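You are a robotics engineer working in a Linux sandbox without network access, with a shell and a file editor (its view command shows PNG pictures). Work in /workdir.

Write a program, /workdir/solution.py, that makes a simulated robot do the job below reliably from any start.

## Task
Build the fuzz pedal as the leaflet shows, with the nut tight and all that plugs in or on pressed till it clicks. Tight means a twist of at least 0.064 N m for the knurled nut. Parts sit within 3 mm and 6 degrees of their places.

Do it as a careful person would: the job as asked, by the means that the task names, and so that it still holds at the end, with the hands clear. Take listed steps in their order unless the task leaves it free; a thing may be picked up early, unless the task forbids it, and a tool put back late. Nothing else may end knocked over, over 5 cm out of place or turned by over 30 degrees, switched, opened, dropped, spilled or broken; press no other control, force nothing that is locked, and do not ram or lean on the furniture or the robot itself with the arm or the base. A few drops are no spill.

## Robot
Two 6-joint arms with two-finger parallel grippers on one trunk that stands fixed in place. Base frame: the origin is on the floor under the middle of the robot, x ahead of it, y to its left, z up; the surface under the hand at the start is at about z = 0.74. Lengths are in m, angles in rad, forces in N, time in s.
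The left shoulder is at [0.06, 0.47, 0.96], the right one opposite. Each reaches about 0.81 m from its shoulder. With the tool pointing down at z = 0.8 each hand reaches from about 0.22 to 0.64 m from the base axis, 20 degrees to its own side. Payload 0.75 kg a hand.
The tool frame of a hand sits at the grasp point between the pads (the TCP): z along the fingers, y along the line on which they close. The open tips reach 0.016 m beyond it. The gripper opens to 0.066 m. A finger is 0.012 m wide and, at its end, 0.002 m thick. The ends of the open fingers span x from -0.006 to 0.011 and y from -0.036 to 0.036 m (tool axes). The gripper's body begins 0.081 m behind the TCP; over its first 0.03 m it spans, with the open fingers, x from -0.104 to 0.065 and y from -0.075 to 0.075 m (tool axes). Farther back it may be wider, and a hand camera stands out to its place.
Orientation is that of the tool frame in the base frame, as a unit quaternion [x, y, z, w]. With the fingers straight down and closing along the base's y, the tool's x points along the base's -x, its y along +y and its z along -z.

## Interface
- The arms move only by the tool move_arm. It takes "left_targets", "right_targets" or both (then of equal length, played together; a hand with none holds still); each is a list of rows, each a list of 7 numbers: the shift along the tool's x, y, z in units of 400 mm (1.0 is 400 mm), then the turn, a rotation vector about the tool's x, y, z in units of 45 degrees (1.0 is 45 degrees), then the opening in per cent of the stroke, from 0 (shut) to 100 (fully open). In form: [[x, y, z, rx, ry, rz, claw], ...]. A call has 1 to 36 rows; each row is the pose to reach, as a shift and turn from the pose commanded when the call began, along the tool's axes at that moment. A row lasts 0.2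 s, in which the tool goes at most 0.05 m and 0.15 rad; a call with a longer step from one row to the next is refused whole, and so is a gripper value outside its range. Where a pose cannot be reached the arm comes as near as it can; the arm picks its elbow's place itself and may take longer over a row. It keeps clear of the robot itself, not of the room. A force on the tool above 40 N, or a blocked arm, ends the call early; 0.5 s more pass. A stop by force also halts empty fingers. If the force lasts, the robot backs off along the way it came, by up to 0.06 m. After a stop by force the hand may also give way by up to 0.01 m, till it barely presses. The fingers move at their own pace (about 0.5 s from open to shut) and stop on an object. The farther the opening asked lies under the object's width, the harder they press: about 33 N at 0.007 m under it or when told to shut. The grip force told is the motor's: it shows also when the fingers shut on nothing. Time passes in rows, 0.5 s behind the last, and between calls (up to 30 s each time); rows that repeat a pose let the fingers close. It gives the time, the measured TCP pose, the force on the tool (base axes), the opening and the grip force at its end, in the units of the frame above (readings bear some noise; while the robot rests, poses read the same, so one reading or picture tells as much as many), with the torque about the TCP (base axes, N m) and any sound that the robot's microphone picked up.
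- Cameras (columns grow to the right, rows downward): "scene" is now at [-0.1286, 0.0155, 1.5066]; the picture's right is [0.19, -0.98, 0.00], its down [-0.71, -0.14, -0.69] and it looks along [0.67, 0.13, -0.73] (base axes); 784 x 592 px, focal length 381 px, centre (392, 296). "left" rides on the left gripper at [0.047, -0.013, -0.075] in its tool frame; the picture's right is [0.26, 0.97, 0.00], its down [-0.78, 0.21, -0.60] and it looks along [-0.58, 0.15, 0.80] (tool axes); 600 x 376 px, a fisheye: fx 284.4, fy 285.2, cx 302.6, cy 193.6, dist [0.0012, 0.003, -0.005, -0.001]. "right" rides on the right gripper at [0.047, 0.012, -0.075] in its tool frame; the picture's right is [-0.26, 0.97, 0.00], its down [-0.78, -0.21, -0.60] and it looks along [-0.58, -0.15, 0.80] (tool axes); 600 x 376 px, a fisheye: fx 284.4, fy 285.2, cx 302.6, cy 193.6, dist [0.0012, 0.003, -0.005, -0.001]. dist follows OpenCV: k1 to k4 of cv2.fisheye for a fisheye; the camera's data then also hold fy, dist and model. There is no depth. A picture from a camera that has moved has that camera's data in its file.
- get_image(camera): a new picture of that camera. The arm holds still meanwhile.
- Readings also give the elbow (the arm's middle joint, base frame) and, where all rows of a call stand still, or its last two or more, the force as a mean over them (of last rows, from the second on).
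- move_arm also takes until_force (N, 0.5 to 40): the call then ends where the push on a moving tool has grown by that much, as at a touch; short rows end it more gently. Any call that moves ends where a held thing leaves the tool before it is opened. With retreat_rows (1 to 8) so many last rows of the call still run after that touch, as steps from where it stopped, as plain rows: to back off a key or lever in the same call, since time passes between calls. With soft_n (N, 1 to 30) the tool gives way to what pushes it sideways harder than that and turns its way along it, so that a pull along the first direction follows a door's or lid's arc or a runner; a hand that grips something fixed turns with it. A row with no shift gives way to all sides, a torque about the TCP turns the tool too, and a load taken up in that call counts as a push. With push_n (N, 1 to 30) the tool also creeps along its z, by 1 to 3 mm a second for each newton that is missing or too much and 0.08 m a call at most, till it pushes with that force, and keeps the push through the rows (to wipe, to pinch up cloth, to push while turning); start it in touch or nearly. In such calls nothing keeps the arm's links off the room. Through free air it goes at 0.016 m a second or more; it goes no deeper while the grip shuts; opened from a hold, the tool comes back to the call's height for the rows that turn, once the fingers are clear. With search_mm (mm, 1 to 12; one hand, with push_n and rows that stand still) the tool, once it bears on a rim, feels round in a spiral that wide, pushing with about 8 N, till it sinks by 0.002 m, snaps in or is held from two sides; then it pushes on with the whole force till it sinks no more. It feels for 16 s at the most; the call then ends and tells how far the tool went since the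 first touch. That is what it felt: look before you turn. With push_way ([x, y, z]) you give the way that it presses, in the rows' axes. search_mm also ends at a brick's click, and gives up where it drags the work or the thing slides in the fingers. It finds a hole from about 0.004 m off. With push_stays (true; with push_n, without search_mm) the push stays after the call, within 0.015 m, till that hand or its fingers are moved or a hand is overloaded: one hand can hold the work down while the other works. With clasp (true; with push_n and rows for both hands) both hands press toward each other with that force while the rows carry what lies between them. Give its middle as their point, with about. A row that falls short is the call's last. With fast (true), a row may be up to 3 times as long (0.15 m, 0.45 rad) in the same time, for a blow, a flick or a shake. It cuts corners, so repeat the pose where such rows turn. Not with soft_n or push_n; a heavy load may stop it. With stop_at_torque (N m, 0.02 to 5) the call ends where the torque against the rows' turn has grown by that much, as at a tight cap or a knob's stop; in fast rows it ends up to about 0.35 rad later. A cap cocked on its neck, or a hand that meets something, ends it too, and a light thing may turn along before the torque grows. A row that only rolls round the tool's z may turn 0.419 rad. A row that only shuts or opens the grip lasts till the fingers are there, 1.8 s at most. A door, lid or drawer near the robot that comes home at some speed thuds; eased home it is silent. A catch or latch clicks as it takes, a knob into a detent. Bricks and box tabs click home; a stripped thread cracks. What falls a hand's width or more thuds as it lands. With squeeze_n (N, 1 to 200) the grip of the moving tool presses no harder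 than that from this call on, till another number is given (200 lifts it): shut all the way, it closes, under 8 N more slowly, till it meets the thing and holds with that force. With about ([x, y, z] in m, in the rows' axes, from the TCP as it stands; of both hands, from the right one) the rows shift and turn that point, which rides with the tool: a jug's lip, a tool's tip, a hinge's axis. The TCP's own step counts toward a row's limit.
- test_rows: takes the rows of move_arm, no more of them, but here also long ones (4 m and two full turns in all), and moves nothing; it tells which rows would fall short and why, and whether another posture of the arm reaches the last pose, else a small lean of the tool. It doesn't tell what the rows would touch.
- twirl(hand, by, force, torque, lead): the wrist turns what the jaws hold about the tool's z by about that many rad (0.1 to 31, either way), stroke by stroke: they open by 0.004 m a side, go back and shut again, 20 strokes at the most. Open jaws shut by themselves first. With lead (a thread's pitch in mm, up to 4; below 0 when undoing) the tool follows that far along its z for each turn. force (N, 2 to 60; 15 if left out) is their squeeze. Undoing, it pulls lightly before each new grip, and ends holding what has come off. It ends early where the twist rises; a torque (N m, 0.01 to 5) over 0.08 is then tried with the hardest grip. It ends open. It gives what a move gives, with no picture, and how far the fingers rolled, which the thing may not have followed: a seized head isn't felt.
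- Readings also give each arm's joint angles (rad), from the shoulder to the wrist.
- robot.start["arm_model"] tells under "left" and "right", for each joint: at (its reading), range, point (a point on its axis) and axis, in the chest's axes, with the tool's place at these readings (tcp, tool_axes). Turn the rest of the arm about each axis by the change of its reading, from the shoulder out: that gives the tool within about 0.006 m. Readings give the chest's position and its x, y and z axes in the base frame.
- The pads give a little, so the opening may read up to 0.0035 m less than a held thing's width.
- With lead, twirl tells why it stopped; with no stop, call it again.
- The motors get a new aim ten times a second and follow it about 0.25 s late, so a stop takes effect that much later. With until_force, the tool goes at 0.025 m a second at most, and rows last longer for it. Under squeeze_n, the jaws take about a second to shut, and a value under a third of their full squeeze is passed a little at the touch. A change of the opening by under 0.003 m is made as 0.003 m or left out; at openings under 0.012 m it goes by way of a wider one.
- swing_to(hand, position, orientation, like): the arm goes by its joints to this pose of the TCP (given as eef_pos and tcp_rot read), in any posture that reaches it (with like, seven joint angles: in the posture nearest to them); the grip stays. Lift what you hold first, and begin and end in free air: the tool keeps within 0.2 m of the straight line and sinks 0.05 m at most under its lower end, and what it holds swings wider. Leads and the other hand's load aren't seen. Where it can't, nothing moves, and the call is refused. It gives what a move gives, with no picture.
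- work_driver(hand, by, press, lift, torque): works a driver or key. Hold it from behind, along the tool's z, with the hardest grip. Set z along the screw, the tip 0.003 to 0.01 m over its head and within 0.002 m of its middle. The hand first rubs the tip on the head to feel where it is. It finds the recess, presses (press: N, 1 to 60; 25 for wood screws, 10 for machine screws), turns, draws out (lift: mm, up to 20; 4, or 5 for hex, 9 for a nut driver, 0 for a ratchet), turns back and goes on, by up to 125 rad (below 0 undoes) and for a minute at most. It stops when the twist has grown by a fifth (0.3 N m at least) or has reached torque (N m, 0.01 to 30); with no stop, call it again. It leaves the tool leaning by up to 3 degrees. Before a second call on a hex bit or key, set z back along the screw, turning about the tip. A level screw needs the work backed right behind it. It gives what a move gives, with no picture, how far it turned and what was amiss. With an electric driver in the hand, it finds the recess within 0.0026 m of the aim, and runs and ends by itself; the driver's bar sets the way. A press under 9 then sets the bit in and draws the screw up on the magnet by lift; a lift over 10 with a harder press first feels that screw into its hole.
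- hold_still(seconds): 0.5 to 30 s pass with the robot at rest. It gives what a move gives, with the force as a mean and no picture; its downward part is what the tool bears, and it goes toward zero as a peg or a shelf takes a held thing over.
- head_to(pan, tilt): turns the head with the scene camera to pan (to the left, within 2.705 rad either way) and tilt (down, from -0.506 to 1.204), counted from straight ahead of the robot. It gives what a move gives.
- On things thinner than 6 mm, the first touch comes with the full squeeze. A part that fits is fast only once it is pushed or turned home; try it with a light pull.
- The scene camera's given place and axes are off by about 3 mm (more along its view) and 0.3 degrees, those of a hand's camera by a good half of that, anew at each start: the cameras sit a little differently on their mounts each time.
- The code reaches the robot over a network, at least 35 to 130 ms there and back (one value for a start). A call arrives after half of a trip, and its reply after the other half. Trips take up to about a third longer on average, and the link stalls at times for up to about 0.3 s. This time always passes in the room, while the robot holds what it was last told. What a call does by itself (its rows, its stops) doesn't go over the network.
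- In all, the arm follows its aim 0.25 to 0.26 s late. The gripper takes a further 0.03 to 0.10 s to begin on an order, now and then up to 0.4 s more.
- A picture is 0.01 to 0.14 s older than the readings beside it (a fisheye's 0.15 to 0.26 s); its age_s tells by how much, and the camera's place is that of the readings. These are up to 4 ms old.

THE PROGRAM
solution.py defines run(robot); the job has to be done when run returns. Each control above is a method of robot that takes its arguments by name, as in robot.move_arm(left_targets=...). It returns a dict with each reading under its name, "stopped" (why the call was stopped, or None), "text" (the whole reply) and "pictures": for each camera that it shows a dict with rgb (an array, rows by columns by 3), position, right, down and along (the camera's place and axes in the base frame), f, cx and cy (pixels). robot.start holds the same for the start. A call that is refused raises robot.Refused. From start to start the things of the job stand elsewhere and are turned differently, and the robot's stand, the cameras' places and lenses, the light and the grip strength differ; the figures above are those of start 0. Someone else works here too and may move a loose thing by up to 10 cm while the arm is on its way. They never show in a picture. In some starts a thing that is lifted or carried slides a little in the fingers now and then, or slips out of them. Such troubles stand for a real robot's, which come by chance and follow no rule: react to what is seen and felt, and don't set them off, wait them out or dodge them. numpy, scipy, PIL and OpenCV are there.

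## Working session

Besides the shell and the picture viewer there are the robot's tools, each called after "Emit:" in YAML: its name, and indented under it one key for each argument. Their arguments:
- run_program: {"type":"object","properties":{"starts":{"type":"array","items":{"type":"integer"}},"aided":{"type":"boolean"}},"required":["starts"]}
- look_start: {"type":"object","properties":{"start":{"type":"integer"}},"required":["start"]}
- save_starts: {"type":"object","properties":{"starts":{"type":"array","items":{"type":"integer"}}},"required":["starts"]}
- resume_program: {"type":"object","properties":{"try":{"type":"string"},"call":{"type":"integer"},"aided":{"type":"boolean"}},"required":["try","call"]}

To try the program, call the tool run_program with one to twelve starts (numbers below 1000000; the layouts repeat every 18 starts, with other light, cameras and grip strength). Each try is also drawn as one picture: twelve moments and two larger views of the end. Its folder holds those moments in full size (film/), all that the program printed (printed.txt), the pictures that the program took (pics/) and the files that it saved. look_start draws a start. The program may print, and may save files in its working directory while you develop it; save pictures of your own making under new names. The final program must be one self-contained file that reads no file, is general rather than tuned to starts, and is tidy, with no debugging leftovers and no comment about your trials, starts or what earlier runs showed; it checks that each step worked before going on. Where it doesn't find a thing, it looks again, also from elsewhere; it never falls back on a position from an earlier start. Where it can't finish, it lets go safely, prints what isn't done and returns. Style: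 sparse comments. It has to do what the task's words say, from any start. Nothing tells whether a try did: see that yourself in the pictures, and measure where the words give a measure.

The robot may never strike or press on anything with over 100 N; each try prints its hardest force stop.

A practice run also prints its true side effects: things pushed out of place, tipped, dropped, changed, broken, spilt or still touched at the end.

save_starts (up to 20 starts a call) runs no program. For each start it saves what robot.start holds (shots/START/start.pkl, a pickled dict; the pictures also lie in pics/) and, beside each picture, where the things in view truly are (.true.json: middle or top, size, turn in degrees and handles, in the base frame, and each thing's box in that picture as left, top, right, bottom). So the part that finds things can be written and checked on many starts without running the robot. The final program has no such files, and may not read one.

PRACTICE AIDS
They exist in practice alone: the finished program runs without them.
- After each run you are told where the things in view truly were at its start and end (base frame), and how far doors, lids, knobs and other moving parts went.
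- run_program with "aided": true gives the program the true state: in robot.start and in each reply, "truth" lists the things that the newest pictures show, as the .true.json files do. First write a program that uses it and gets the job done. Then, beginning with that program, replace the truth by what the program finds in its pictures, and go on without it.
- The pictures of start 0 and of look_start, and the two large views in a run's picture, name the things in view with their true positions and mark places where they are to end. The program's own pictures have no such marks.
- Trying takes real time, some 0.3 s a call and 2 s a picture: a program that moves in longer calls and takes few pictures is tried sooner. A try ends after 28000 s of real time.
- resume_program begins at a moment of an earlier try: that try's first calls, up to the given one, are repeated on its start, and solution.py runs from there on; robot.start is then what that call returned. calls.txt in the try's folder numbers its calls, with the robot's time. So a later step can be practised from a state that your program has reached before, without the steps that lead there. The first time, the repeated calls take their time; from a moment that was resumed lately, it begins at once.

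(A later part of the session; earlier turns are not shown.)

```bash
cd /workdir && sed -n 1,320p src/j_job.py
```

```text
# ---------------------------------------------------------------- the job

SURVEY = np.array([[0.68, -0.24, 2.46, -0.05, 1.03, -0.6], [0.18, 0.27, 1.83, -0.13, 1.07, -1.58],
                   [0.39, 0.67, 1.13, -0.19, 1.12, -2.69], [0.76, 0.27, 1.83, -0.13, 1.05, -1.79],
                   [0.97, 0.37, 1.74, 0.02, 0.98, -0.61], [0.9, 0.56, 1.41, -0.3, 1.11, -0.14],
                   [0.74, 0.71, 1.24, -0.06, 0.97, -0.02], [0.77, 0.7, 1.22, 0.3, 1.29, 0.74],
                   [0.59, 0.92, 0.73, -0.02, 1.43, 0.07], [0.31, 0.47, 1.51, 0.04, 1.28, 0.03],
                   [0.56, 0.39, 1.63, 0.13, 1.09, 1.56], [0.65, 0.17, 1.98, 0.02, 0.88, 2.73],
                   [0.17, 0.55, 1.34, 0.03, 0.96, 2.77]])
PARKED = np.array([-0.15, 0.0, 2.0, 0.0, 1.14, 0.0])
HOVER, NUT_STROKE = 0.04, 1.5 * pi
DITHER = np.c_[[0, 0, 1, -1, 0, 0, 1, -1, 1, -1], [0, 0, 0, 0, 1, -1, 1, -1, -1, 1], np.zeros((10, 4))] * MM


class Job:
    def __init__(self, robot):
        readings, self.sounds = dict(robot.start), []
        self.arms = [Arm(robot, hand, readings, self.sounds) for hand in HANDS]
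        self.bench, self.active, self.move, self.troubled = Bench(), None, None, False
        self.planner = Planner(self.bench, self.arms)
        self.fitted, self.sure, self.excused, self.misfits = [], False, 0, 0
        self.turned, self.twists, self.tight = 0.0, [], False

    @property
    def pedal(self):
        return self.bench.bodies["base"]

    @property
    def unlatched(self):
        """How many fitted parts are not clicked in, going by the snaps and pops heard."""
        clicked = self.sounds.count("snap") - self.sounds.count("pop") + self.excused
        return sum(KIT[name].clicks for name in self.fitted) - clicked

    def use(self, arm):
        """Only one hand at a time is over the table."""
        if self.active not in (None, arm):
            self.bench.travel(self.active, self.active.forward(PARKED))
        self.active = arm

    def survey(self):
        for arm in self.arms:
            self.bench.travel(arm, arm.forward(PARKED))
        views = []
        for arm in self.arms:
            self.use(arm)
            own = []
            for q in SURVEY:
                self.bench.travel(arm, arm.forward(q))
                own.append(arm.look())
            arm.balance = balance_colours(own)
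            arm.refresh(own[0])
            arm.mount = fit_mount(own)
            views += [arm.view(view.picture, view.read, view.gap) for view in own]
        found = find_kit(views)
        print({n: round(float(s), 2) for n, (s, b) in found.items()})  #D
        for name in KIT:
            score, body = found.get(name, (0, None))
            if score > 0.45:
                self.bench.bodies[name] = body
            else:
                self.bench.missing[name] = body.centre if body else np.array([0.42, 0, TABLE])
        for body in self.bench.others():
            self.bench.adopt(body, views)
        self.bench.mark_out()

    def peer(self, place, earlier=()):
        """A close view of a place, or None if no hand gets there."""
        arm, T = self.planner.viewpoint(place, earlier, self.active)
        if arm:
            self.use(arm)
            arm.opening = STROKE
            self.bench.travel(arm, T)
            return arm.look()

    def search(self, name):
        """Looks for a part where it was last known to be, then ever farther off."""
        last, views = self.bench.missing[name] * [1, 1, 0] + [0, 0, TABLE], []
        places = grid(np.arange(0.24, 0.62, 0.09), np.arange(-0.36, 0.37, 0.09), [TABLE])
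        places = sorted(places[self.bench.outside(places) < 0.06], key=lambda place: np.linalg.norm(place - last))
        scene, queue, leads = [body for body in self.bench.others() if not body.name.startswith(name)], [last, last] + places, []
        while queue:
            place = queue.pop(0)
            view = self.peer(place, views)
            if not view:
                continue
            views.append(view)
            score, body = find_parts(views[-6:], {name: self.planner.parts[name]}, scene).get(name, (0, None))
            if body: note("search", views[-1], [body], scene, score, np.r_[body.centre - last, 0, 0, 0])  #D
            if body and hypot(*(body.centre - place)[:2]) > 0.04:
                if all(np.linalg.norm(body.centre - lead) > 0.03 for lead in leads):
                    leads.append(body.centre)
                    queue[:0] = [body.centre * [1, 1, 0] + TABLE * UP] * (1 + (len(views) > 2))
            elif len(views) > 1 and score > max(0.52 - 0.025 * len(views), 0.3):
                return self.bench.adopt(body, views)
        raise Stuck(f"the {name} cannot be found")

    def holding(self, arm):
        return abs(arm.gap - self.move.width) < 3 * MM

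    def back_off(self):
        """After trouble: the hand clear of everything, and empty."""
        arm = self.active
        if arm.load and self.holding(arm):
            arm.line(raised(arm.tool, 0.02), learn=0)
            self.move.goal = self.move.body.T
            self.put_down(self.move)
            self.bench.lose(self.move.body)
        elif arm.load:
            self.bench.lose(arm.load.at(arm.tool @ arm.load.T))
            arm.load = None
        else:
            arm.line(raised(arm.tool, 0.03), learn=0)

    def locate(self, body, view):
        """Corrects the pose of a body on the table from a close view."""
        part, scene = self.planner.parts[body.name], self.bench.others(body.name)
        trial, centre = body.at(body.T), body.centre
        shift = best_shift([Outline(view, trial, scene)], 14)
        trial.shift(np.r_[view.on_level(view.project(centre) + shift, centre[2]) - centre, 0, 0, 0])
        support = fit_lying([view], trial, scene, (4, 2.5, 1.5))
        score = max(support, (support + likeness([view], trial, part.key, scene)) / 2)
        if body.name.endswith("knob") and body.T[2, 2] > 0.9:
            trial.T = trial.T @ pose(R=rot_z(pointer_angle(view, trial)))
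        if body.name.endswith("jack") and body.T[2, 2] > 0.9:
            turned = trial.at(trial.T)
            trial = turned if orient([view], turned, scene) > 0.01 else trial
        note("locate", view, [trial], scene, score, offset(trial.T, body.T))  #D
        if score < 0.3:
            self.bench.lose(body)
            raise Trouble(f"the {body.name} is not where it was")
        body.T = trial.T

    def inspect(self, arm, view):
        """Corrects the pose of the load in the hand; tells whether it still sits as it was gripped."""
        load, key = arm.load, self.planner.parts[arm.load.name].key
        tool, scene = view.T @ inv(arm.mount), self.bench.others(load.name)

        def trial(start, shift, turn):
            body = load.at(tool @ start)
            fit = Fit(scene).free(body, shift, turn, axes=tool[:3, :3]).see([view], [body]).solve((6, 4, 2.5, 1.5))
            return max(fit.support() - 0.1, (fit.support() + likeness([view], body, key, scene)) / 2), inv(tool) @ body.T

        def strayed(T):
            before, now = (view.project(apply(tool @ P, load.model.points)) for P in (self.move.held, T))
            tipped = angle_between(T[:3, 2], self.move.held[:3, 2]) / DEG
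            return max(np.linalg.norm(now - before, axis=1).mean(), 0.6 * tipped) > 6 + 2 * self.move.alarms

        score, T = trial(self.move.held, [0.8, 0.2, 1.5 if load.model.radius > 0.04 else 0.12], [0.3, 0.4, self.move.play])
        if score < 0.33 or strayed(T):
            slides = itertools.product((0, 3, -3, 6, -6), (0, 4), (0, 12, -12))
            starts = [pose(FINGERTIP + [x * MM, 0, z * MM], rot_y(turn * DEG)) @ pose(-FINGERTIP) @ self.move.held for x, z, turn in slides]
            other, slid = max((trial(start, [2, 0.3, 1.5], [1.5, 5, 3]) for start in starts), key=lambda result: result[0])
            print("   slid?", round(score, 2), round(other, 2), offset(slid, self.move.held) * np.repeat([1e3, 1 / DEG], 3))  #D
            plain = other > score + 0.08 + 0.07 * self.move.alarms and (other > 0.4 or score < 0.2)
            if plain if strayed(slid) else other > score + 0.15 or strayed(T):
                score, T = other, slid
        firm = not strayed(T)
        note(f"inspect {firm}", view, [load.at(tool @ T)], scene, score, offset(T, self.move.held))  #D
        if load.name.endswith("knob") and (tool @ T)[2, 2] > 0.9:
            T = T @ pose(R=rot_z(pointer_angle(view, load.at(tool @ T))))
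            print("      pointer", round(offset(T, self.move.held)[5] / DEG, 1))  #D
        load.T = T
        return firm

    def straddle(self, arm, T, finely):
        """Brings the open fingers down to T, a second time if they miss it; tells whether nothing was in their way."""
        tips = apply(T, hull(arm.opening))[:, 2].min() - TABLE
        goal = raised(T, -1.5 * MM * (tips < 1.2 * MM))
        for first in (True, False):
            arm.line(raised(goal, 0.018), learn=0.8 * first)
            if finely:
                arm.descend(T, np.array([9, 5, 2]) * MM)
            arm.line(goal, learn=0)
            miss = arm.miss(T)
            print("straddle", miss * 1e3)  #D
            if miss[2] < -4 * MM or miss[2] < 2 * MM and hypot(*miss[:2]) < 2.5 * MM:
                break
            goal = nudge(goal, np.r_[miss * 0.8 * first, 0, 0, 0])
        if -4 * MM < miss[2] < -1 * MM:
            arm.line(raised(goal, 0.8 * miss[2]), learn=0)
        return arm.miss(T)[2] > -4 * MM

    def regard(self, move):
        """Looks at the load over the bare table; where it has slid without tipping, that becomes its seat."""
        arm, loose = move.arm, self.planner.parts[move.body.name].drop
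        if not self.inspect(arm, arm.look()):
            if angle_between(arm.load.T[:3, 2], move.held[:3, 2]) > (15 if loose else 4) * DEG:
                return False
            move.held = arm.load.T if loose else pose(arm.load.T[:3, 3], move.held[:3, :3])
        return True

    def take(self, move):
        arm, body, self.move = move.arm, move.body, move
        self.use(arm)
        arm.opening = move.width + move.spare
        self.bench.travel(arm, raised(body.T @ move.grasp, HOVER))
        self.locate(body, arm.look())
        T = body.T @ move.grasp
        turned = np.linalg.norm(offset(T, arm.tool)[3:]) > 25 * DEG
        if turned or arm.leeway(T) < -0.03 or self.bench.clearance(T, arm.opening, body.name, ground=False) < 0.3:
            raise Trouble(f"the {body.name} needs another grasp")
        if self.straddle(arm, T, body.name in STANDS):
            arm.grip(0)
        print("take", arm.hand, body.name, "miss", arm.miss(T) * 1e3, "tilt", round(angle_between(T[:3, 2], -UP) / DEG))  #D
        print("gap", arm.gap, move.width, arm.reading("grip_force"), "miss", arm.miss(T) * 1e3)  #D
        if arm.opening or not 0.6 * move.width < arm.gap < move.width + 3 * MM:
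            arm.grip(move.width + move.spare)
            self.bench.lose(body)
            raise Trouble(f"the {body.name} is not in the fingers")
        held, move.width = inv(arm.tool) @ body.T, arm.gap + 1 * MM
        held[1, 3] = inv(move.grasp)[1, 3]
        move.held = pose(held[:3, 3], inv(move.grasp)[:3, :3])
        arm.load = body.at(move.held)
        del self.bench.bodies[body.name]
        arm.line(raised(arm.tool, 0.02))
        return self.regard(move)

    def let_go(self, move):
        """Opens as far as there is room, and farther if the fingers still bear on something."""
        arm = move.arm
        body, arm.load = arm.load.at(arm.tool @ arm.load.T), None
        room = {spare: min(self.bench.clearance(arm.tool, move.width + spare, None, False), 1) for spare in (10 * MM, 7 * MM, LET_GO)}
        arm.relax()
        arm.grip(move.width + max(room, key=lambda spare: room[spare] + 10 * spare))
        for _ in range(3):
            if arm.reading("grip_force") > 3:
                arm.grip(arm.opening + 4 * MM)
        print("let go", arm.gap, arm.reading("grip_force"))  #D
        return body

    def put_down(self, move):
        arm = move.arm
        level = arm.load.at(move.goal).points[:, 2].min()

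        def landing():
            T = move.goal @ inv(arm.load.T)
            if arm.leeway(T) < -0.02 or self.bench.clearance(T, move.width, None, ground=False) < 0 or \
                    angle_between(T[:3, 2], (move.goal @ move.grasp)[:3, 2]) > 10 * DEG:
                T = move.goal @ move.grasp
            return raised(T, max(level - apply(T, arm.load.points)[:, 2].min(), TABLE - apply(T, hull(move.width))[:, 2].min()))

        self.bench.travel(arm, raised(landing(), 0.012))
        self.inspect(arm, arm.look())
        T = landing()
        arm.line(raised(T, -1.5 * MM), stride=0.006, learn=0)
        print("put", arm.miss(T) * 1e3, arm.reading("ft_force"), "tilt", round(angle_between(T[:3, 2], -UP) / DEG))  #D
        body = settled(self.let_go(move))
        body.T = raised(body.T, level - body.points[:, 2].min())
        self.bench.bodies[body.name] = body
        arm.line(raised(arm.tool, 0.02))

    def sight(self, arm, views):
        """Corrects the pedal's pose from close views."""
        pedal = self.pedal.at(self.pedal.T)
        for view in views if arm.load else ():
            view.others = [arm.load.at(view.T @ inv(arm.mount) @ arm.load.T)]
        flat = pose([*pedal.T[:2, 3], TABLE], rot_z(heading(pedal.T[:, 0])))
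        fit = Fit(self.bench.others("base")).see(views, [pedal]).free(pedal, [3, 3, 1], [0.5, 0.5, 2], mean=flat).solve((6, 4, 2.5, 1.5))
        note("sight", views[-1], [pedal], self.bench.others("base"), fit.support(), offset(pedal.T, self.pedal.T))  #D
        if fit.support() < 0.2:
            self.bench.lose(self.pedal)
            raise Trouble("the pedal is not where it was")
        self.pedal.T = pedal.T

    def sight_aside(self, arm, T):
        """Sights the pedal from both sides of a tool pose at which the load hides it."""
        views = []
        for side in (1, -1):
            aside = nudge(T, np.r_[self.pedal.T[:3, 0] * side * 0.07, 0, 0, 0])
            if arm.leeway(aside) > 0:
                self.bench.travel(arm, aside)
                views.append(arm.look())
        self.sight(arm, views)

    def aim(self, arm, place):
        """The tool pose that brings the load to its place, by a new picture."""
        view = arm.look()
        if not self.inspect(arm, view):
            raise Slid(f"the {arm.load.name} has slid in the fingers")
        if arm.load.name != "cover":
            self.sight(arm, [view])
        print("      load on pedal", offset(inv(self.pedal.T) @ arm.tool @ arm.load.T, place) * np.repeat([1e3, 1 / DEG], 3))  #D
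        T = self.pedal.T @ place @ inv(arm.load.T)
        if arm.leeway(T) < -0.03 or np.abs(arm.joints(T) - arm.read).max() > 1.2:
            raise Trouble(f"the {arm.load.name} cannot be brought to its place as it is held")
        return T

    def enter(self, arm, place, entry):
        """Lowers the load into its place from just above; gives the tool's goal, and whether it got past the rim."""
        if arm.load.name == "cover":
            self.sight_aside(arm, raised(self.pedal.T @ place @ inv(arm.load.T), 0.065))
            self.bench.travel(arm, raised(self.pedal.T @ place @ inv(arm.load.T), 0.065))
        else:
            self.bench.travel(arm, raised(self.pedal.T @ place @ inv(arm.load.T), entry + 0.016))
        for _ in range(3):
            arm.line(raised(self.aim(arm, place), entry + 0.009), 0.005)
            T = self.aim(arm, place)
            if arm.descend(T, entry + np.array([6.5, 4, 2]) * MM) < 1.4 * MM:
                break
            print("AGAIN", -arm.miss(T) * 1e3)  #D
            arm.line(raised(T, entry + 0.014))
        print("ABOVE", -arm.miss(T) * 1e3)  #D
        for height in np.linspace(entry, -1 * MM, int(entry / (4.5 * MM)) + 2)[1:]:
            arm.line(raised(T, height), 0.002, learn=0)
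            print("ENTER", round(height * 1e3, 1), -arm.miss(T) * 1e3, arm.reading("ft_force"))  #D
            if -arm.miss(T)[2] > max(height + 3 * MM, 5.5 * MM):
                return T, False
        return T, True

    def peck(self, arm, T):
        """Lowers a ring that hangs on a shoulder anew from just over it, till it slips past; tells whether it has."""
        for dither in DITHER:
            height = -arm.miss(T)[2]
            if not 3 * MM < height < 8.5 * MM:
                break
            arm.line(raised(nudge(T, 0.5 * dither), height + 2 * MM), 0.002, learn=0)
            arm.line(nudge(T, 0.5 * dither), 0.002, learn=0)
            print("PECK", -arm.miss(T) * 1e3)  #D
```

```bash
cd /workdir && sed -n 321,700p src/j_job.py; cat dev/build.sh dev/harness.py dev/x8.py dev/rs.sh dev/st.py
```

```text
        return -arm.miss(T)[2] < 3 * MM

    def wiggle(self, arm, T, entry):
        """Eases a load that bears on the rim of its place into it; tells whether it went in."""
        def sunk():
            return -arm.miss(T)[2] < max(min(start, entry) - 2 * MM, 3 * MM)

        start = -arm.miss(T)[2]
        if start > entry + 3 * MM:
            return False
        arm.press(2)
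        if not sunk():
            arm.feel()
        print("FEEL", round(start * 1e3, 1), -arm.miss(T) * 1e3)  #D
        return sunk() and np.linalg.norm(arm.miss(T)[:2]) < 4 * MM

    def seat(self, arm, T, part, patient):
        """Presses the load home; tells whether it may be let go. If patient, it has to have clicked for that."""
        snaps, heights = self.sounds.count("snap"), [-arm.miss(T)[2]]
        for force, highest in ((8, 1.0), (14, part.entry + 0.5 * MM), (20, 3.5 * MM), (26, 3.5 * MM)):
            if not -3 * MM < heights[-1] < highest or (self.unlatched < 0 if part.clicks else heights[-1] < 1.5 * MM):
                break
            arm.press(force)
            heights.append(-arm.miss(T)[2])
            print("PRESS", force, -arm.miss(T) * 1e3, arm.reading("ft_force"))  #D
        arm.press(3)
        if not part.clicks:
            return heights[-1] < 3 * MM
        inside = min(heights[:2]) < min(part.entry - 1.4 * MM, 3 * MM)
        return self.unlatched < 0 or inside and (self.sounds.count("snap") > snaps or heights[-1] < -3 * MM or not patient)

    def install(self, move):
        arm, name = move.arm, move.body.name
        part, place = KIT[name], inv(self.pedal.T) @ move.goal
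        self.excused += min(self.unlatched, 0)
        for attempt, dither in enumerate(DITHER[:5] if part.clicks else DITHER):
            T, entered = self.enter(arm, nudge(place, dither), part.entry)
            if part.drop:
                entered = self.peck(arm, T)
            elif not entered and part.clicks and attempt % 2:
                entered = self.wiggle(arm, T, part.entry)
            if entered and (part.drop or self.seat(arm, T, part, self.misfits < 2)):
                break
            arm.line(raised(T, -arm.miss(T)[2] + 2 * MM), 0.005, learn=0)
            arm.line(raised(T, part.entry + 0.014), 0.005, learn=0)
            self.misfits += entered
            if entered or self.unlatched > 0:
                raise Trouble(f"the {name} does not go home")
        else:
            raise Trouble(f"the {name} does not go in")
        self.fitted.append(name)
        self.sure = not part.clicks or self.unlatched <= 0
        body = self.let_go(move)
        if name.endswith("knob"):
            self.point(move, body)
        arm.line(raised(arm.tool, 0.03), learn=0)
        arm.grip(move.width + 0.025)
        if not part.clicks:
            self.sure = self.verify(arm, name)

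    def point(self, move, knob):
        """Turns a knob that the open fingers are still round till its line points as on the leaflet."""
        arm, opening = move.arm, move.arm.opening
        for _ in range(3):
            view = arm.look()
            Fit(self.bench.others()).free(knob, 1.5, [1, 1, 0.1]).see([view], [knob]).solve((5, 3, 1.5))
            error = wrap(heading(knob.T[:, 0]) + pointer_angle(view, knob) - heading(self.pedal.T[:, 0]))
            note("point", view, [knob], self.bench.others(), 0, np.r_[0, 0, 0, 0, 0, error])  #D
            if abs(error) < 2.5 * DEG:
                break
            arm.grip(0)
            arm.roll(np.clip(error, -0.5, 0.5), apply(inv(arm.tool), knob.centre))
            arm.relax()
            arm.grip(opening)

    def check(self, view, name, lift):
        """Looks at a part that should sit by lift over its place; gives how far over it it does, or None if it is not there."""
        part = KIT[name]
        body = Body(name, part.model, raised(self.pedal.T @ part.place, lift))
        if name != "cover":
            view.others = [body]
            self.sight(view.arm, [view])
            view.others, body.T = [], raised(self.pedal.T @ part.place, lift)
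        scene = self.bench.others()
        fit = Fit(scene).free(body, [0.5, 0.5, 2], [1, 1, 2]).see([view], [body]).solve((5, 3, 1.5))
        off = offset(body.T, self.pedal.T @ part.place)
        note("check", view, [body], scene, fit.support(), off)  #D
        return off[2] if fit.support() > 0.2 else None

    def verify(self, arm, name):
        """Whether a part that does not click is seen in its place, from here or else from other sides."""
        views, lift = [arm.look()], 6 * MM * (name == "nut")
        while self.check(views[-1], name, lift) is None:
            view = len(views) < 3 and self.peer(apply(self.pedal.T, KIT[name].place[:3, 3]), views)
            if not view:
                return False
            views.append(view)
        return True

    def push(self, name):
        """Presses on a fitted part with shut fingertips, if it can be got at."""
        spot = KIT["blue pot" if name == "board" else name].place[:3, 3] * [1, 1, 0]
        depth, prism = self.pedal.model.cast(spot + 0.1 * UP, -UP[None])
        if self.pedal.model.prisms[prism[0]].colour == "orange":
            return True
        spot = spot + (0.1 - depth[0]) * UP
        arm, turn = self.planner.fingertip(apply(self.pedal.T, spot))
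        self.use(arm)
        arm.opening = 0.03
        self.bench.travel(arm, pose(apply(self.pedal.T, spot) + 0.025 * UP - turn @ FINGERTIP, turn))
        self.sight(arm, [arm.look()])
        T, arm.opening = pose(apply(self.pedal.T, spot) - turn @ FINGERTIP, turn), 0.0
        for _ in range(3):
            arm.line(raised(T, 0.012))
            if arm.descend(T, np.array([8, 5, 2, -1]) * MM) < 1.8 * MM:
                break
        for force in (8, 14, 20, 24):
            if self.unlatched > 0 and -arm.miss(T)[2] > -4 * MM:
                arm.press(force)
                print("PUSH", name, force, -arm.miss(T) * 1e3, arm.reading("ft_force"))  #D
        arm.press(3)
        arm.line(raised(arm.tool, 0.025), learn=0)
        return True

    def mend(self, names):
        """Presses these parts in turn till all fitted parts are clicked in; tells whether they are."""
        for name in names:
            if self.unlatched > 0 and KIT[name].clicks:
                self.persist(f"pressing the {name}", lambda: self.push(name), 4)
        return self.unlatched <= 0

    def screw(self):
        """Gives the nut one stroke; tells whether the twist has risen to tight."""
        def grasp(height):
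            tip = apply(self.pedal.T, KIT["nut"].place[:3, 3]) + height * UP
            q = arm.joints(pose(tip + FINGERTIP[2] * UP, DOWN))
            turn = arm.forward(np.r_[q[:5], -arm.side * NUT_STROKE / 2])[:3, :3]
            return pose(tip - turn @ FINGERTIP, turn)

        arm = self.planner.builder
        self.use(arm)
        arm.opening = 0.031
        self.bench.travel(arm, grasp(0.032))
        expected = max(6 * MM - self.turned / (2 * pi) * 0.9 * MM, 0)
        height = self.check(arm.look(), "nut", expected) or expected
        T = grasp(np.clip(height, 0, 6 * MM) + 2.5 * MM)
        arm.line(raised(T, 0.017))
        arm.descend(T, np.array([12, 8, 5, 2, 0]) * MM)
        arm.grip(0)
        print("NUT", round(self.turned / 2 / pi, 2), round(height * 1e3, 1), "gap", arm.gap, -arm.miss(T) * 1e3)  #D
        try:
            if abs(arm.gap - 0.0195) > 2.5 * MM:
                raise Trouble("the nut is not in the fingers")
            pivot = apply(inv(arm.tool) @ T, FINGERTIP) * [1, 0, 1]
            arm.press(7)
            angle, rises = 0.0, [0.0]
            while angle < NUT_STROKE - 0.05 and not self.tight:
                step = 1 if rises[-1] > 0.075 else 3 if rises[-1] > 0.045 else 7 if self.turned > 10 * pi else 70
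                step = min(step * DEG, NUT_STROKE - angle)
                twist = arm.roll(step, pivot)
                angle, self.turned = angle + step, self.turned + step
                rises.append(twist - np.median(self.twists[:24] + [twist]))
                self.twists.append(twist)
                self.tight = any(len(rises) > n and np.mean(rises[-n:]) > least and min(rises[-n:]) > 0.04
                                 for n, least in ((4, 0.095), (14, 0.075)))
            print("   twists", np.array(self.twists[-len(rises) + 1:]), -arm.miss(T) * 1e3, arm.gap)  #D
        finally:
            arm.relax()
            arm.grip(0.031)
        arm.line(raised(arm.tool, 0.025), learn=0)
        return self.tight

    def recover(self):
        if self.troubled:
            self.back_off()
            self.troubled = False
        for lost in list(self.bench.missing):
            self.search(lost)

    def persist(self, what, step, tries=12):
        """Repeats a step till it says that it is done, and recovers from trouble in between."""
        for _ in range(tries):
            try:
                self.recover()
                if step():
                    return
            except Trouble as trouble:
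                print(f"Trouble with {what}: {trouble}")
                self.troubled = True
        raise Stuck(f"{what} keeps failing")

    def arrange(self):
        move = self.planner.workplace()
        if move:
            self.take(move)
            self.put_down(move)
        return not move or move.body.name == "base"

    def fit(self, name):
        """Makes one move toward fitting a part; tells whether that has fitted it."""
        self.secure(name)
        body = self.bench.bodies[name]
        move = self.planner.boldly(lambda: self.planner.fitting(body) or self.planner.staging(body)) or self.planner.clearing(body)
        if not move:
            self.bench.lose(body)
            raise Trouble(f"no hand can take the {name}")
        arm, firm = move.arm, self.take(move)
        if not move.fits:
            self.put_down(move)
            return False
        for _ in range(4):
            room = self.bench.clearance(move.goal @ inv(arm.load.T), move.width, None, ground=False)
            if not firm or room < -1 and not KIT[name].drop:
                break
            with suppress(Slid):
                self.install(move)
                return True
            print("SLID")  #D
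            self.bench.travel(arm, raised(body.T @ inv(move.held), 0.02))
            firm = self.regard(move)
            move.alarms += 1
        raise Trouble(f"the {name} sits badly in the fingers")

    def disown(self, name):
        """Counts a part that does not sit right as loose again."""
        self.fitted.remove(name)
        self.planner.assemble(self.fitted)
        body = self.bench.bodies[name] = Body(name, KIT[name].model, self.pedal.T @ KIT[name].place)
        if name.endswith("jack"):
            body.T = body.T @ pose(R=rot_z(pi))
        if not KIT[name].clicks:
            self.bench.lose(body)

    def secure(self, name):
        """If a fitted part was heard to come loose, presses those round this one's place till it clicks again."""
        nearest = sorted(reversed(self.fitted), key=lambda other: np.linalg.norm((KIT[other].place - KIT[name].place)[:2, 3]))
        nearest = [other for other in nearest if KIT[other].clicks]
        if not self.mend(nearest[:1] * 2 + nearest[1:] + nearest[:2]):
            print(f"A part near the {name} came loose and was not heard to click in again.")
            self.excused += self.unlatched

    def add(self, name):
        """Fits a part, anew if it does not sit right, and sees to it that all is still clicked in."""
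        self.misfits = 0
        for chances in (2, 1, 0):
            self.persist(f"fitting the {name}", lambda: name in self.fitted or self.fit(name), 20)
            if name == "nut" and self.sure:
                checkpoint(self, "nut on")  #D
                self.persist("tightening the nut", self.screw, 14)
            self.planner.assemble(self.fitted)
            if self.sure or KIT[name].clicks and self.mend([name] * 2):
                break
            if not chances:
                raise Stuck(f"the {name} does not sit right")
            print("DISOWN", name)  #D
            self.disown(name)
        self.secure(name)

    def build(self):
        if not self.bench.bodies:  #D<
            self.survey()  #D>
            checkpoint(self, "survey")  #D
        if not self.fitted:  #D<
            self.persist("placing the base", self.arrange)  #D>
            checkpoint(self, "arranged")  #D
        for name in ORDER:
            if name in self.fitted and (name != "nut" or self.tight): continue  #D
            print("=====", name)  #D
            self.add(name)
            checkpoint(self, name)  #D
            if name == LAST: break  #D

    def leave(self):
        self.troubled = bool(self.active and self.active.load) or self.troubled
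        self.bench.missing.clear()
        self.persist("clearing the hands", lambda: self.use(None) is None, 3)


def run(robot):
    job = Job(robot)
    try:
        job.build()
    except (Stuck, Trouble) as problem:
        print(f"Not done: {problem}. Still to fit: {', '.join(name for name in ORDER if name not in job.fitted) or 'nothing'}.")
    job.leave()
    finish(job)  #D
#!/bin/bash
cd /workdir; cat src/*.py | sed 's/^    job = Job(robot)$/    job = start(robot)/' > solution.py; cat dev/harness.py "${1:-dev/x8.py}" >> solution.py; python3 -m py_compile solution.py && wc -l solution.py


# ================= development harness =================
import pickle, os, time, io
np.set_printoptions(precision=2, suppress=True, linewidth=200)
BORING = ("left_", "right_", "chest", "head", "time_s", "left joints", "right joints")


say = print
if "draw" not in globals():
    LOGFILE = open("log.txt", "w", buffering=1)

    def print(*a):
        say(*a, file=LOGFILE)


class Tap:
    def __init__(self, robot):
        self.__dict__.update(robot=robot, start=robot.start, count=0, Refused=robot.Refused, quiet=False)

    def __getattr__(self, name):
        def call(**kw):
            self.count += 1
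            r = getattr(self.robot, name)(**kw)
            if name == "get_image": TRUTH[:] = r.get("truth", [])
            extra = [l for l in r["text"].split("\n") if l and not l.startswith(BORING) and (name != "get_image" or "heard" in l)]
            if extra:
                print(f"   [{self.count} {name}]", " | ".join(extra))
            return r
        return call


class Pk(pickle.Pickler):
    def persistent_id(self, o):
        if isinstance(o, Tap): return ("robot",)
        if isinstance(o, type) and globals().get(o.__name__) is o and o.__module__ == __name__: return ("class", o.__name__)
        if isinstance(o, Model):
            for k, p in KIT.items():
                if p.model is o: return ("kit", k)
            for k, m in FINGERS.items():
                if m is o: return ("finger", k)
        if isinstance(o, np.ndarray) and o.ndim == 3 and o.dtype == np.uint8:
            if id(o) not in SAVED:
                SAVED[id(o)] = o, f"{HERE}/im{len(SAVED):04d}.png"
                cv2.imwrite(SAVED[id(o)][1], o[:, :, ::-1])
            return ("im", SAVED[id(o)][1])
        return None

    def reducer_override(self, o):
        if isinstance(o, View):
            return object.__new__, (View,), {k: v for k, v in o.__dict__.items() if k not in ("look", "clear")}
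        if type(o).__module__ == __name__ and not isinstance(o, (type, Exception)) and hasattr(o, "__dict__"):
            return object.__new__, (type(o),), o.__dict__
        return NotImplemented


SAVED, HERE, LOADED = {}, os.getcwd(), {}


def dump(name, o):
    with open(name + ".pkl", "wb") as f:
        Pk(f).dump(o)


def load(path, robot=None):
    class Un(pickle.Unpickler):
        def persistent_load(self, k):
            if k[0] == "robot": return robot
            if k[0] == "class": return globals()[k[1]]
            if k[0] == "kit": return KIT[k[1]].model
            if k[0] == "finger": return FINGERS[k[1]]
            f = k[1] if os.path.exists(k[1]) else os.path.join(os.path.dirname(path), os.path.basename(k[1]))
            if f not in LOADED:
                LOADED[f] = np.ascontiguousarray(cv2.imread(f)[:, :, ::-1]); SAVED[id(LOADED[f])] = LOADED[f], f
            return LOADED[f]
    return Un(open(path, "rb")).load()


def checkpoint(job, tag=""):
    n = job.arms[0].robot.count
    dump(f"ck{n}", job)
    print(f"== checkpoint {n} {tag} t={job.arms[0].readings['time_s']} real={time.time() - T0:.0f}")


def resume(robot, path):
    tap = Tap(robot)
    tap.count = int(path.split("ck")[-1][:-4])
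    return load(path, tap)


T0 = time.time()
NOTES, TRUTH = [], []


def note(tag, view, bodies, scene, score, d):
    print(f"  note {len(NOTES)} {tag} {bodies[0].name} score {score:.2f} d", d[:3] * 1e3, d[3:] / DEG)
    NOTES.append((tag, copy.copy(view), [b.at(b.T) for b in bodies], [b.at(b.T) for b in scene], score))
    dump(f"note{len(NOTES) - 1}", NOTES[-1])
    if TRUTH: pickle.dump(TRUTH, open(f"truth{len(NOTES) - 1}.pkl", "wb"))
    NOTES[-1] = None



LOG, plain_send = [], Arm.send


def logged_send(self, aims, **options):
    text = plain_send(self, aims, **options)
    LOG.append((self.hand, self.aim_known and not options, self.aim, self.read, self.reading("ft_force"), self.reading("moment"), self.lean.copy()))
    pickle.dump(LOG, open("log.pkl", "wb"))
    return text


Arm.send = logged_send


LAST = None


def start(robot):
    return Job(Tap(robot))


def finish(job):
    say(f"fitted {len(job.fitted)} unlatched {job.unlatched} pops {job.sounds.count('pop')} tight {job.tight} real {time.time() - T0:.0f}")
#!/bin/bash
# rs.sh RUNDIRPREFIX CALL [LASTPART]
cd /workdir; R=$(ls -d runs/$1*); (cat dev/x8.py; cat <<EOT
LAST='$3'
def start(robot):
    job=resume(robot,'/workdir/$R/ck$2.pkl'); job.planner.parts.update({k:v for k,v in KIT.items() if k!='base'})
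    for b in job.bench.others('base'):
        if b.name in KIT: b.model=KIT[b.name].model
    return job
EOT
) > dev/x9.py; dev/build.sh dev/x9.py
exec(open('/workdir/dev/pl.py').read())
print=say
def show(views,body,scene,tag):
    out=[]
    for v in views:
        o=Outline(v,body,scene+[body])
        if len(o.uv): o.match(1.5)
        s=float(np.clip(260*.42*np.linalg.norm(body.centre-v.T[:3,3])/285/max(body.model.radius,.022),.6,3))
        out.append(text(draw(v,[o],s,(v.project(body.centre),260,260)),tag))
    return (out+[out[0]*0]*3)[:3]
def case(views,name,place,scene,part=None):
    t=time.time(); score,body=find_stray(views,name,part or KIT[name],np.array(place),scene)
    say(name,round(score,2),round(time.time()-t,1),'s')
    return show(views,body,scene,f'{name} {score:.2f}') if body else []
if __name__=='__main__':
    ims=[]
    job=job_at('054_start39',145); V=views_of('054_start39',job,[183,185,188])
    ims+=case(V,'board',[.33,.04,.74],job.bench.others('board'))
    N=[noted('054_start37',k) for k in (86,87,88)]; sc=[b for b in N[2][3] if b.name!='transistor 1']
    ims+=case([N[0][1],N[2][1]],'transistor 1',[.35,-.05,.74],sc)
    N=[noted('054_start36',k) for k in (2,3,4,5)]; sc=[b for b in N[2][3]+N[2][2] if b.name!='board']
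    ims+=case([N[0][1],N[1][1],N[3][1]],'board',[.46,.04,.74],sc)
    ims+=case([N[0][1],N[1][1],N[3][1]],'base',[.40,.02,.74],[b for b in sc if b.name!='base'])
    sheet(ims,6)
```

```bash
cd /workdir && rm -rf src_bak5 && cp -r src src_bak5 && cat dev/pl.py dev/sub.py dev/tplan.py dev/par.sh dev/sm.py dev/notes.py; ls runs | tail -30 | tr '\n' ' '; ls runs/054_start36 | grep -v -E '^(note|im|truth)' | tr '\n' ' '
```

```text
exec(open('/workdir/dev/L2.py').read()); exec(open('/workdir/dev/harness.py').read())
def job_at(run,ck=None):
    d=glob.glob(f'/workdir/runs/{run}*')[0]
    f=f'{d}/ck{ck}.pkl' if ck else sorted(glob.glob(d+'/ck*.pkl'),key=lambda s:int(s.split('ck')[-1][:-4]))[-1]
    job=load(f); job.planner.parts.update({k:v for k,v in KIT.items() if k!='base'}); return job
def plan_view(job,extra=()):
    im=np.full((700,1000,3),235,np.uint8)
    px=lambda p:np.c_[500-p[...,1]*1100,(0.76-p[...,0])*1100].astype(np.int32)
    cv2.polylines(im,[px(job.bench.fence.points[job.bench.fence.vertices])],True,(160,160,160))
    for b in job.bench.others()+list(extra):
        for pr in b.model.prisms:
            cv2.fillConvexPoly(im,cv2.convexHull(px(apply(b.T,pr.points))),PALETTE[pr.colour][::-1])
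        cv2.putText(im,b.name,tuple(px(b.centre[None])[0]+[8,0]),0,.35,(0,0,0))
    for a in job.arms:
        for r in (.54,.6): cv2.circle(im,tuple(px(a.shoulder[None])[0]),int(r*1100),(0,0,200) if a is job.planner.builder else (200,150,0))
    return im
def noted(run,k): return load(glob.glob(f'/workdir/runs/{run}*')[0]+f'/note{k}.pkl')
def survey_of(run):
    d=glob.glob(f'/workdir/runs/{run}*')[0]
    ck=min(int(s.split('ck')[-1][:-4]) for s in glob.glob(d+'/ck*.pkl'))
    job=job_at(run,ck); L=pickle.load(open(d+'/log.pkl','rb'))[:40]; views=[]
    for a in job.arms:
        a.offsets=np.zeros(6)
        reads=[l[3] for l in L if l[0]==a.hand]
        for f in [f for f in sorted(glob.glob(f'{d}/pics/*_{a.hand}.json')) if '000_' not in f][:13]:
            p=json.load(open(f)); p['rgb']=np.ascontiguousarray(cv2.imread(f[:-4]+'png')[:,:,::-1])
            T=View(p).T; read=min(reads,key=lambda r:np.linalg.norm(a.camera(r)-T))
            views.append(a.view(p,read,STROKE))
    return job,views
def views_of(run,job,numbers):
    d=glob.glob(f'/workdir/runs/{run}*')[0]; L=pickle.load(open(d+'/log.pkl','rb')); views=[]
    for n in numbers:
        f=[f for f in glob.glob(f'{d}/pics/{n:03d}_*.json') if 'scene' not in f and 'true' not in f][0]
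        a=[a for a in job.arms if a.hand in f][0]
        p=json.load(open(f)); p['rgb']=np.ascontiguousarray(cv2.imread(f[:-4]+'png')[:,:,::-1])
        T=View(p).T; read=min([l[3] for l in L if l[0]==a.hand],key=lambda r:np.linalg.norm(a.forward(r)@NOM[a.hand]-T))
        views.append(a.view(p,read,STROKE))
    return views
import glob as _g
def _find(a):
    fs=[f for f in sorted(_g.glob('/workdir/src/*.py')) if a in open(f).read()]
    if len(fs)!=1: print('!!! MATCH',len(fs),repr(a[:90])); return None
    return fs[0]
def sub(a,b,n=1):
    f=_find(a)
    if f:
        s=open(f).read()
        if n and s.count(a)>1: print('!!! several',repr(a[:80]))
        open(f,'w').write(s.replace(a,b) if n==0 else s.replace(a,b,n))
def between(a,b,new):
    f=_find(a)
    if f:
        s=open(f).read(); i=s.index(a); j=s.index(b,i+1) if b else len(s); open(f,'w').write(s[:i]+new+s[j:])
exec(open('/workdir/dev/L2.py').read())
def layout(n):
    B=Bench(); TT,O=pickle.load(open('/workdir/cache/benches.pkl','rb'))[n]
    for k,T in TT.items(): B.bodies[k]=Body(k,KIT[k].model if k in KIT else STANDS[k.split()[0]],T)
    B.mark_out(); A=[Linkage(h,NOM[h]) for h in HANDS]
    for a in A: a.offsets=O[a.hand]
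    return B,Planner(B,A)
def desc(m):
    a,b=m.body.T@m.grasp,m.goal@m.grasp; t=lambda T:angle_between(T[:3,2],-UP)/DEG
    return f"{m.arm.hand[0]}{t(a):.0f}>{t(b):.0f}"+(f"~{m.spare*1e3:.0f}" if m.spare<.01 else '')
def why(P,b):
    o=grasps(b,P.parts[b.name].holds,pi); tools=np.array([t for t,_,_ in o]); r=[]
    for a in P.arms:
        e=ease(a,tools); ok=np.nonzero(e>-np.inf)[0]; tk=[i for i in ok if P.taking(b,tools[i],o[i][1])[0]]
        r.append(f"{a.hand[0]} reach {len(ok)} take {len(tk)} tilts {sorted({round(angle_between(-tools[i][:3,2],b.T[:3,2])/DEG) for i in tk})}")
    return f"FAIL{b.centre[:2]} up {b.T[2,2]:.1f} gap {P.bench.gap_round(b)*1e3:.0f} far {P.bench.far:.2f} {r} spots {len(P.spots(b))}"
if __name__=='__main__':
  for n in map(int,sys.argv[1:]):
    B,P=layout(n); out=[]; t0=time.time(); moves=0
    try:
        for i in range(6):
            m=P.workplace()
            if not m: break
            out.append(m.body.name+' '+desc(m)); B.bodies[m.body.name]=settled(m.body.at(m.goal)); moves+=1
            if m.body.name=="base": break
    except Stuck as e: print(n,e,time.time()-t0,out); continue
    t1=time.time()
    for k in ORDER:
        if k in B.bodies:
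            o=[]
            for i in range(5):
                b=B.bodies[k]; m=P.boldly(lambda: P.fitting(b) or P.staging(b)); moves+=1
                if not m: o.append(why(P,b)); break
                o.append(desc(m)+(f'!{B.daring*1e3:.0f}' if B.daring else ''))
                if m.fits: break
                B.bodies[k]=settled(b.at(m.goal))
            else: o.append('FAIL loop')
            if 'FAIL' in o[-1] or '!' in o[0] or k in('washer','board') or os.environ.get('ALL'): out.append('| '+k+' '+','.join(o))
        P.assemble(ORDER[:ORDER.index(k)+1]); B.bodies.pop(k,None)
    print(n,P.builder.hand,B.bodies['base'].T[:2,3],'moves',moves,f'{t1-t0:.0f}s {time.time()-t1:.0f}s',*out,flush=True)
#!/bin/bash
export OMP_NUM_THREADS=1; cd /workdir
python3 $1 0 2 4 6 8 10 12 14 16 > /tmp/pa 2>&1 & python3 $1 1 3 5 7 9 11 13 15 17 > /tmp/pb 2>&1; wait; cat /tmp/pa /tmp/pb | sort -s -n
import sys,glob,re
# sm.py RUN : one line per part
for d in sorted(glob.glob(f'/workdir/runs/{sys.argv[1]}*'),key=lambda s:int(s.split('start')[-1])):
    L=open(d+'/log.txt').read().split('\n'); out=[]; cur='pre'; ev=[]
    def flush():
        global ev
        s=''.join(ev); ev=[]
        s=s.replace('TEs','',1) if s.startswith('TEs') else s
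        if s.strip(): out.append(f'{cur}:{s.strip()}')
    for l in L:
        if l.startswith('====='): flush(); cur=l[6:].replace('transistor ','tr').replace('yellow ','y').replace('blue ','b').replace('red ','r').replace('black ','b').replace('white ','w')
        elif l.startswith('take'): ev.append('T')
        elif l.startswith('put'): ev.append('p')
        elif l.startswith('ABOVE'): ev.append('E')
        elif l.startswith('PUSH'): ev.append('!')
        elif l.startswith('FEEL'): ev.append('f')
        elif l.startswith('PECK'): ev.append('k')
        elif l.startswith('SLID'): ev.append('S')
        elif ' point ' in l:
            a=float(l.replace(']',' ').split()[-1]); ev.append(f'@{a:.0f}' if abs(a)>2.4 else '')
        elif 'heard' in l: ev.append(''.join({'snap':'s','pop':'P'}.get(w,f'<{w}>') for w in re.findall(r'\w+',l.split('heard:')[1].split('|')[0])))
        elif l.startswith('Trouble'): ev.append(' ['+l.split(': ',1)[1][:50].replace('the ','')+'] ')
        elif l.startswith('Not done'): ev.append(' ['+l[:70]+'] ')
        elif ' search ' in l and ev[-1:]!=['?']: ev.append('?')
        elif 'leant' in l: ev.append('<leant>')
        elif ' check ' in l:
            sc=float(re.search(r'score (\S+)',l).group(1))
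            if sc<0.3: ev.append(f'(chk {sc})')
        elif l.startswith('NUT'): turns=l.split()[1]
        elif 'twists' in l: tw=re.findall(r'-?[\d.]+',l.split(']')[0])
        elif l.startswith('== check') and ' nut t=' in l: ev.append(f' {turns} '+','.join(tw[-5:]))
    flush(); print(d.split('/')[-1],' | '.join(out))
exec(open('/workdir/dev/L2.py').read()); exec(open('/workdir/dev/harness.py').read())
def panel(run,k,s=3,w=450,plain=False):
    tag,view,bodies,scene,score=load(f'/workdir/runs/{run}/note{k}.pkl')
    O=[Outline(view,b,scene+bodies) for b in bodies]
    for o in O:
        if len(o.uv): o.match(1.5)
    if s==0: s=float(np.clip(w*.42*np.linalg.norm(bodies[0].centre-view.T[:3,3])/285/max(bodies[0].model.radius,.022),.9,4))
    return text(draw(view,[] if plain else O,s,(view.project(bodies[0].centre),w,w)),f'{k} {tag} {bodies[0].name} {score:.2f}')
if __name__=='__main__':
    run=glob.glob(f'/workdir/runs/{sys.argv[1]}*')[0].split('/')[-1]
    ks=sys.argv[2:]
    w=400 if len(ks)>6 else 520
    sheet([panel(run,int(k.rstrip('p')),0,w,k.endswith('p')) for k in ks],4 if len(ks)>6 else min(3,len(ks)))
052_start10 052_start11 052_start4 052_start5 052_start6 052_start7 052_start8 052_start9 053_start22 053_start24 053_start28 053_start29 053_start30 053_start31 053_start32 053_start33 053_start34 053_start35 054_start36 054_start37 054_start38 054_start39 054_start40 054_start41 054_start42 054_start43 054_start44 054_start45 054_start46 054_start47 calls.txt ck59.pkl film film.png log.pkl log.txt pics printed.txt solution.py 
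```

```bash
cd /workdir && cat dev/L2.py; grep -h -B3 -A3 "left the tool\|leaves the tool\|thud" runs/05[1-4]_*/log.txt | grep -E "Trouble|thud|left the" | cut -c1-200 | head -40
```

```text
import pickle,json,sys,time,os,glob
for f in sorted(glob.glob('/workdir/src/*.py')): exec(compile(open(f).read(),f,'exec'))
np.set_printoptions(precision=2,suppress=True,linewidth=200)
def draw(view,outs=(),s=3,box_=None,gamma=.8):
    im=cv2.resize((255*(np.clip(view.raw*view.balance,0,255)[:,:,::-1]/255)**gamma).astype('u1'),None,fx=s,fy=s,interpolation=cv2.INTER_CUBIC)
    for o in outs:
        if o.view is not view: continue
        for i,uv in enumerate(o.uv):
            good=o.quality[i]*np.exp(-(o.miss[i]/.9)**2)>.4 if hasattr(o,'miss') else 1
            cv2.circle(im,tuple(((uv+.5)*s*16-8).astype(int)),12,(255,255,0) if good else (255,0,255),-1,cv2.LINE_AA,4)
    if box_ is not None:
        (cx,cy),w,h=box_; M=np.float32([[1,0,w/2-cx*s],[0,1,h/2-cy*s]]); im=cv2.warpAffine(im,M,(w,h))
    return im
def text(im,t,y=14): cv2.putText(im,t,(2,y),0,.45,(0,0,0),3); cv2.putText(im,t,(2,y),0,.45,(255,255,255)); return im
def sheet(ims,n,name='m'):
    ims=list(ims)
    while len(ims)%n: ims.append(ims[0]*0)
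    cv2.imwrite(f'/workdir/pics/{name}.png',np.vstack([np.hstack(ims[i:i+n]) for i in range(0,len(ims),n)]))
def toolT(r,h): return pose(r[h+'_eef_pos'],Rotation.from_quat(r[h+'_tcp_rot']).as_matrix())
def short(n): return n.replace('pedal ','').replace('circuit ','').replace(' socket','').replace('potentiometer','pot').replace('foot ','').replace('switch washer','washer').replace('knurled ','').replace('switch topper','cap')
def truths(things):
    out={}
    for t in things:
        n=short(t['name']); k='transistor 1' if n=='transistor' else n
        if k not in KIT: continue
        R=rot_z(t['yaw']*DEG+(pi if n=='white jack' else 0))@rot_y(t['tilt']*DEG)
        T=pose(np.array(t['centre'])-R@KIT[k].model.centre,R)
        if t['tilt']==0: T[2,3]=t['foot_top_z'][0]
        out[(n,tuple(t['centre']))]=(k,T)
    return list(out.values())
NOM={'left':pose([0.04705, -0.01248, -0.07482],rot([-0.54407, -0.41858, 1.26354])),'right':pose([0.04716, 0.01247, -0.07579],rot([-0.4485, -0.58223, 1.75981]))}
def loadsurvey(run):
    P=[x for x in pickle.load(open(f'/workdir/runs/{run}/survey.pkl','rb')) if x[0]!='scene']
    A={h:Linkage(h,NOM[h]) for h in HANDS}; V=[]; things=[]
    for c,p,r in P:
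        k=sum(v.arm is A[c] for v in V)
        V.append(A[c].view(p,A[c].joints(View(p).T@inv(NOM[c])),.066*({10:.55,11:.22}.get(k,1)))); things+=r.get('truth',[])
    return A,V,truths(things)
RUNS=['008_start3','008_start6','008_start8']+[f'009_start{n}' for n in range(101,107)]
   [71 move_arm] stopped in row 3 (left hand): the held thing left the tool; the commanded pose is now the measured one
Trouble with placing the base: stopped in row 3 (left hand): the held thing left the tool; the commanded pose is now the measured one
   [163 move_arm] stopped in row 25 (right hand): the held thing left the tool; the commanded pose is now the measured one
Trouble with fitting the transistor 1: stopped in row 25 (right hand): the held thing left the tool; the commanded pose is now the measured one
   [546 move_arm] stopped in row 3 (right hand): the held thing left the tool; the commanded pose is now the measured one
Trouble with fitting the cover: stopped in row 3 (right hand): the held thing left the tool; the commanded pose is now the measured one
   [560 move_arm] stopped in row 6 (right hand): the held thing left the tool; the commanded pose is now the measured one
Trouble with fitting the cover: stopped in row 6 (right hand): the held thing left the tool; the commanded pose is now the measured one
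Trouble with fitting the cover: no hand can take the cover
   [68 move_arm] stopped in row 8 (left hand): the held thing left the tool; the commanded pose is now the measured one
Trouble with placing the base: stopped in row 8 (left hand): the held thing left the tool; the commanded pose is now the measured one
   [160 move_arm] stopped in row 17 (left hand): the held thing left the tool; the commanded pose is now the measured one
Trouble with fitting the board: stopped in row 17 (left hand): the held thing left the tool; the commanded pose is now the measured one
   [68 move_arm] stopped in row 8 (right hand): the held thing left the tool; the commanded pose is now the measured one
Trouble with placing the base: stopped in row 8 (right hand): the held thing left the tool; the commanded pose is now the measured one
   [78 move_arm] stopped in row 5 (left hand): the held thing left the tool; the commanded pose is now the measured one
Trouble with placing the base: stopped in row 5 (left hand): the held thing left the tool; the commanded pose is now the measured one
```

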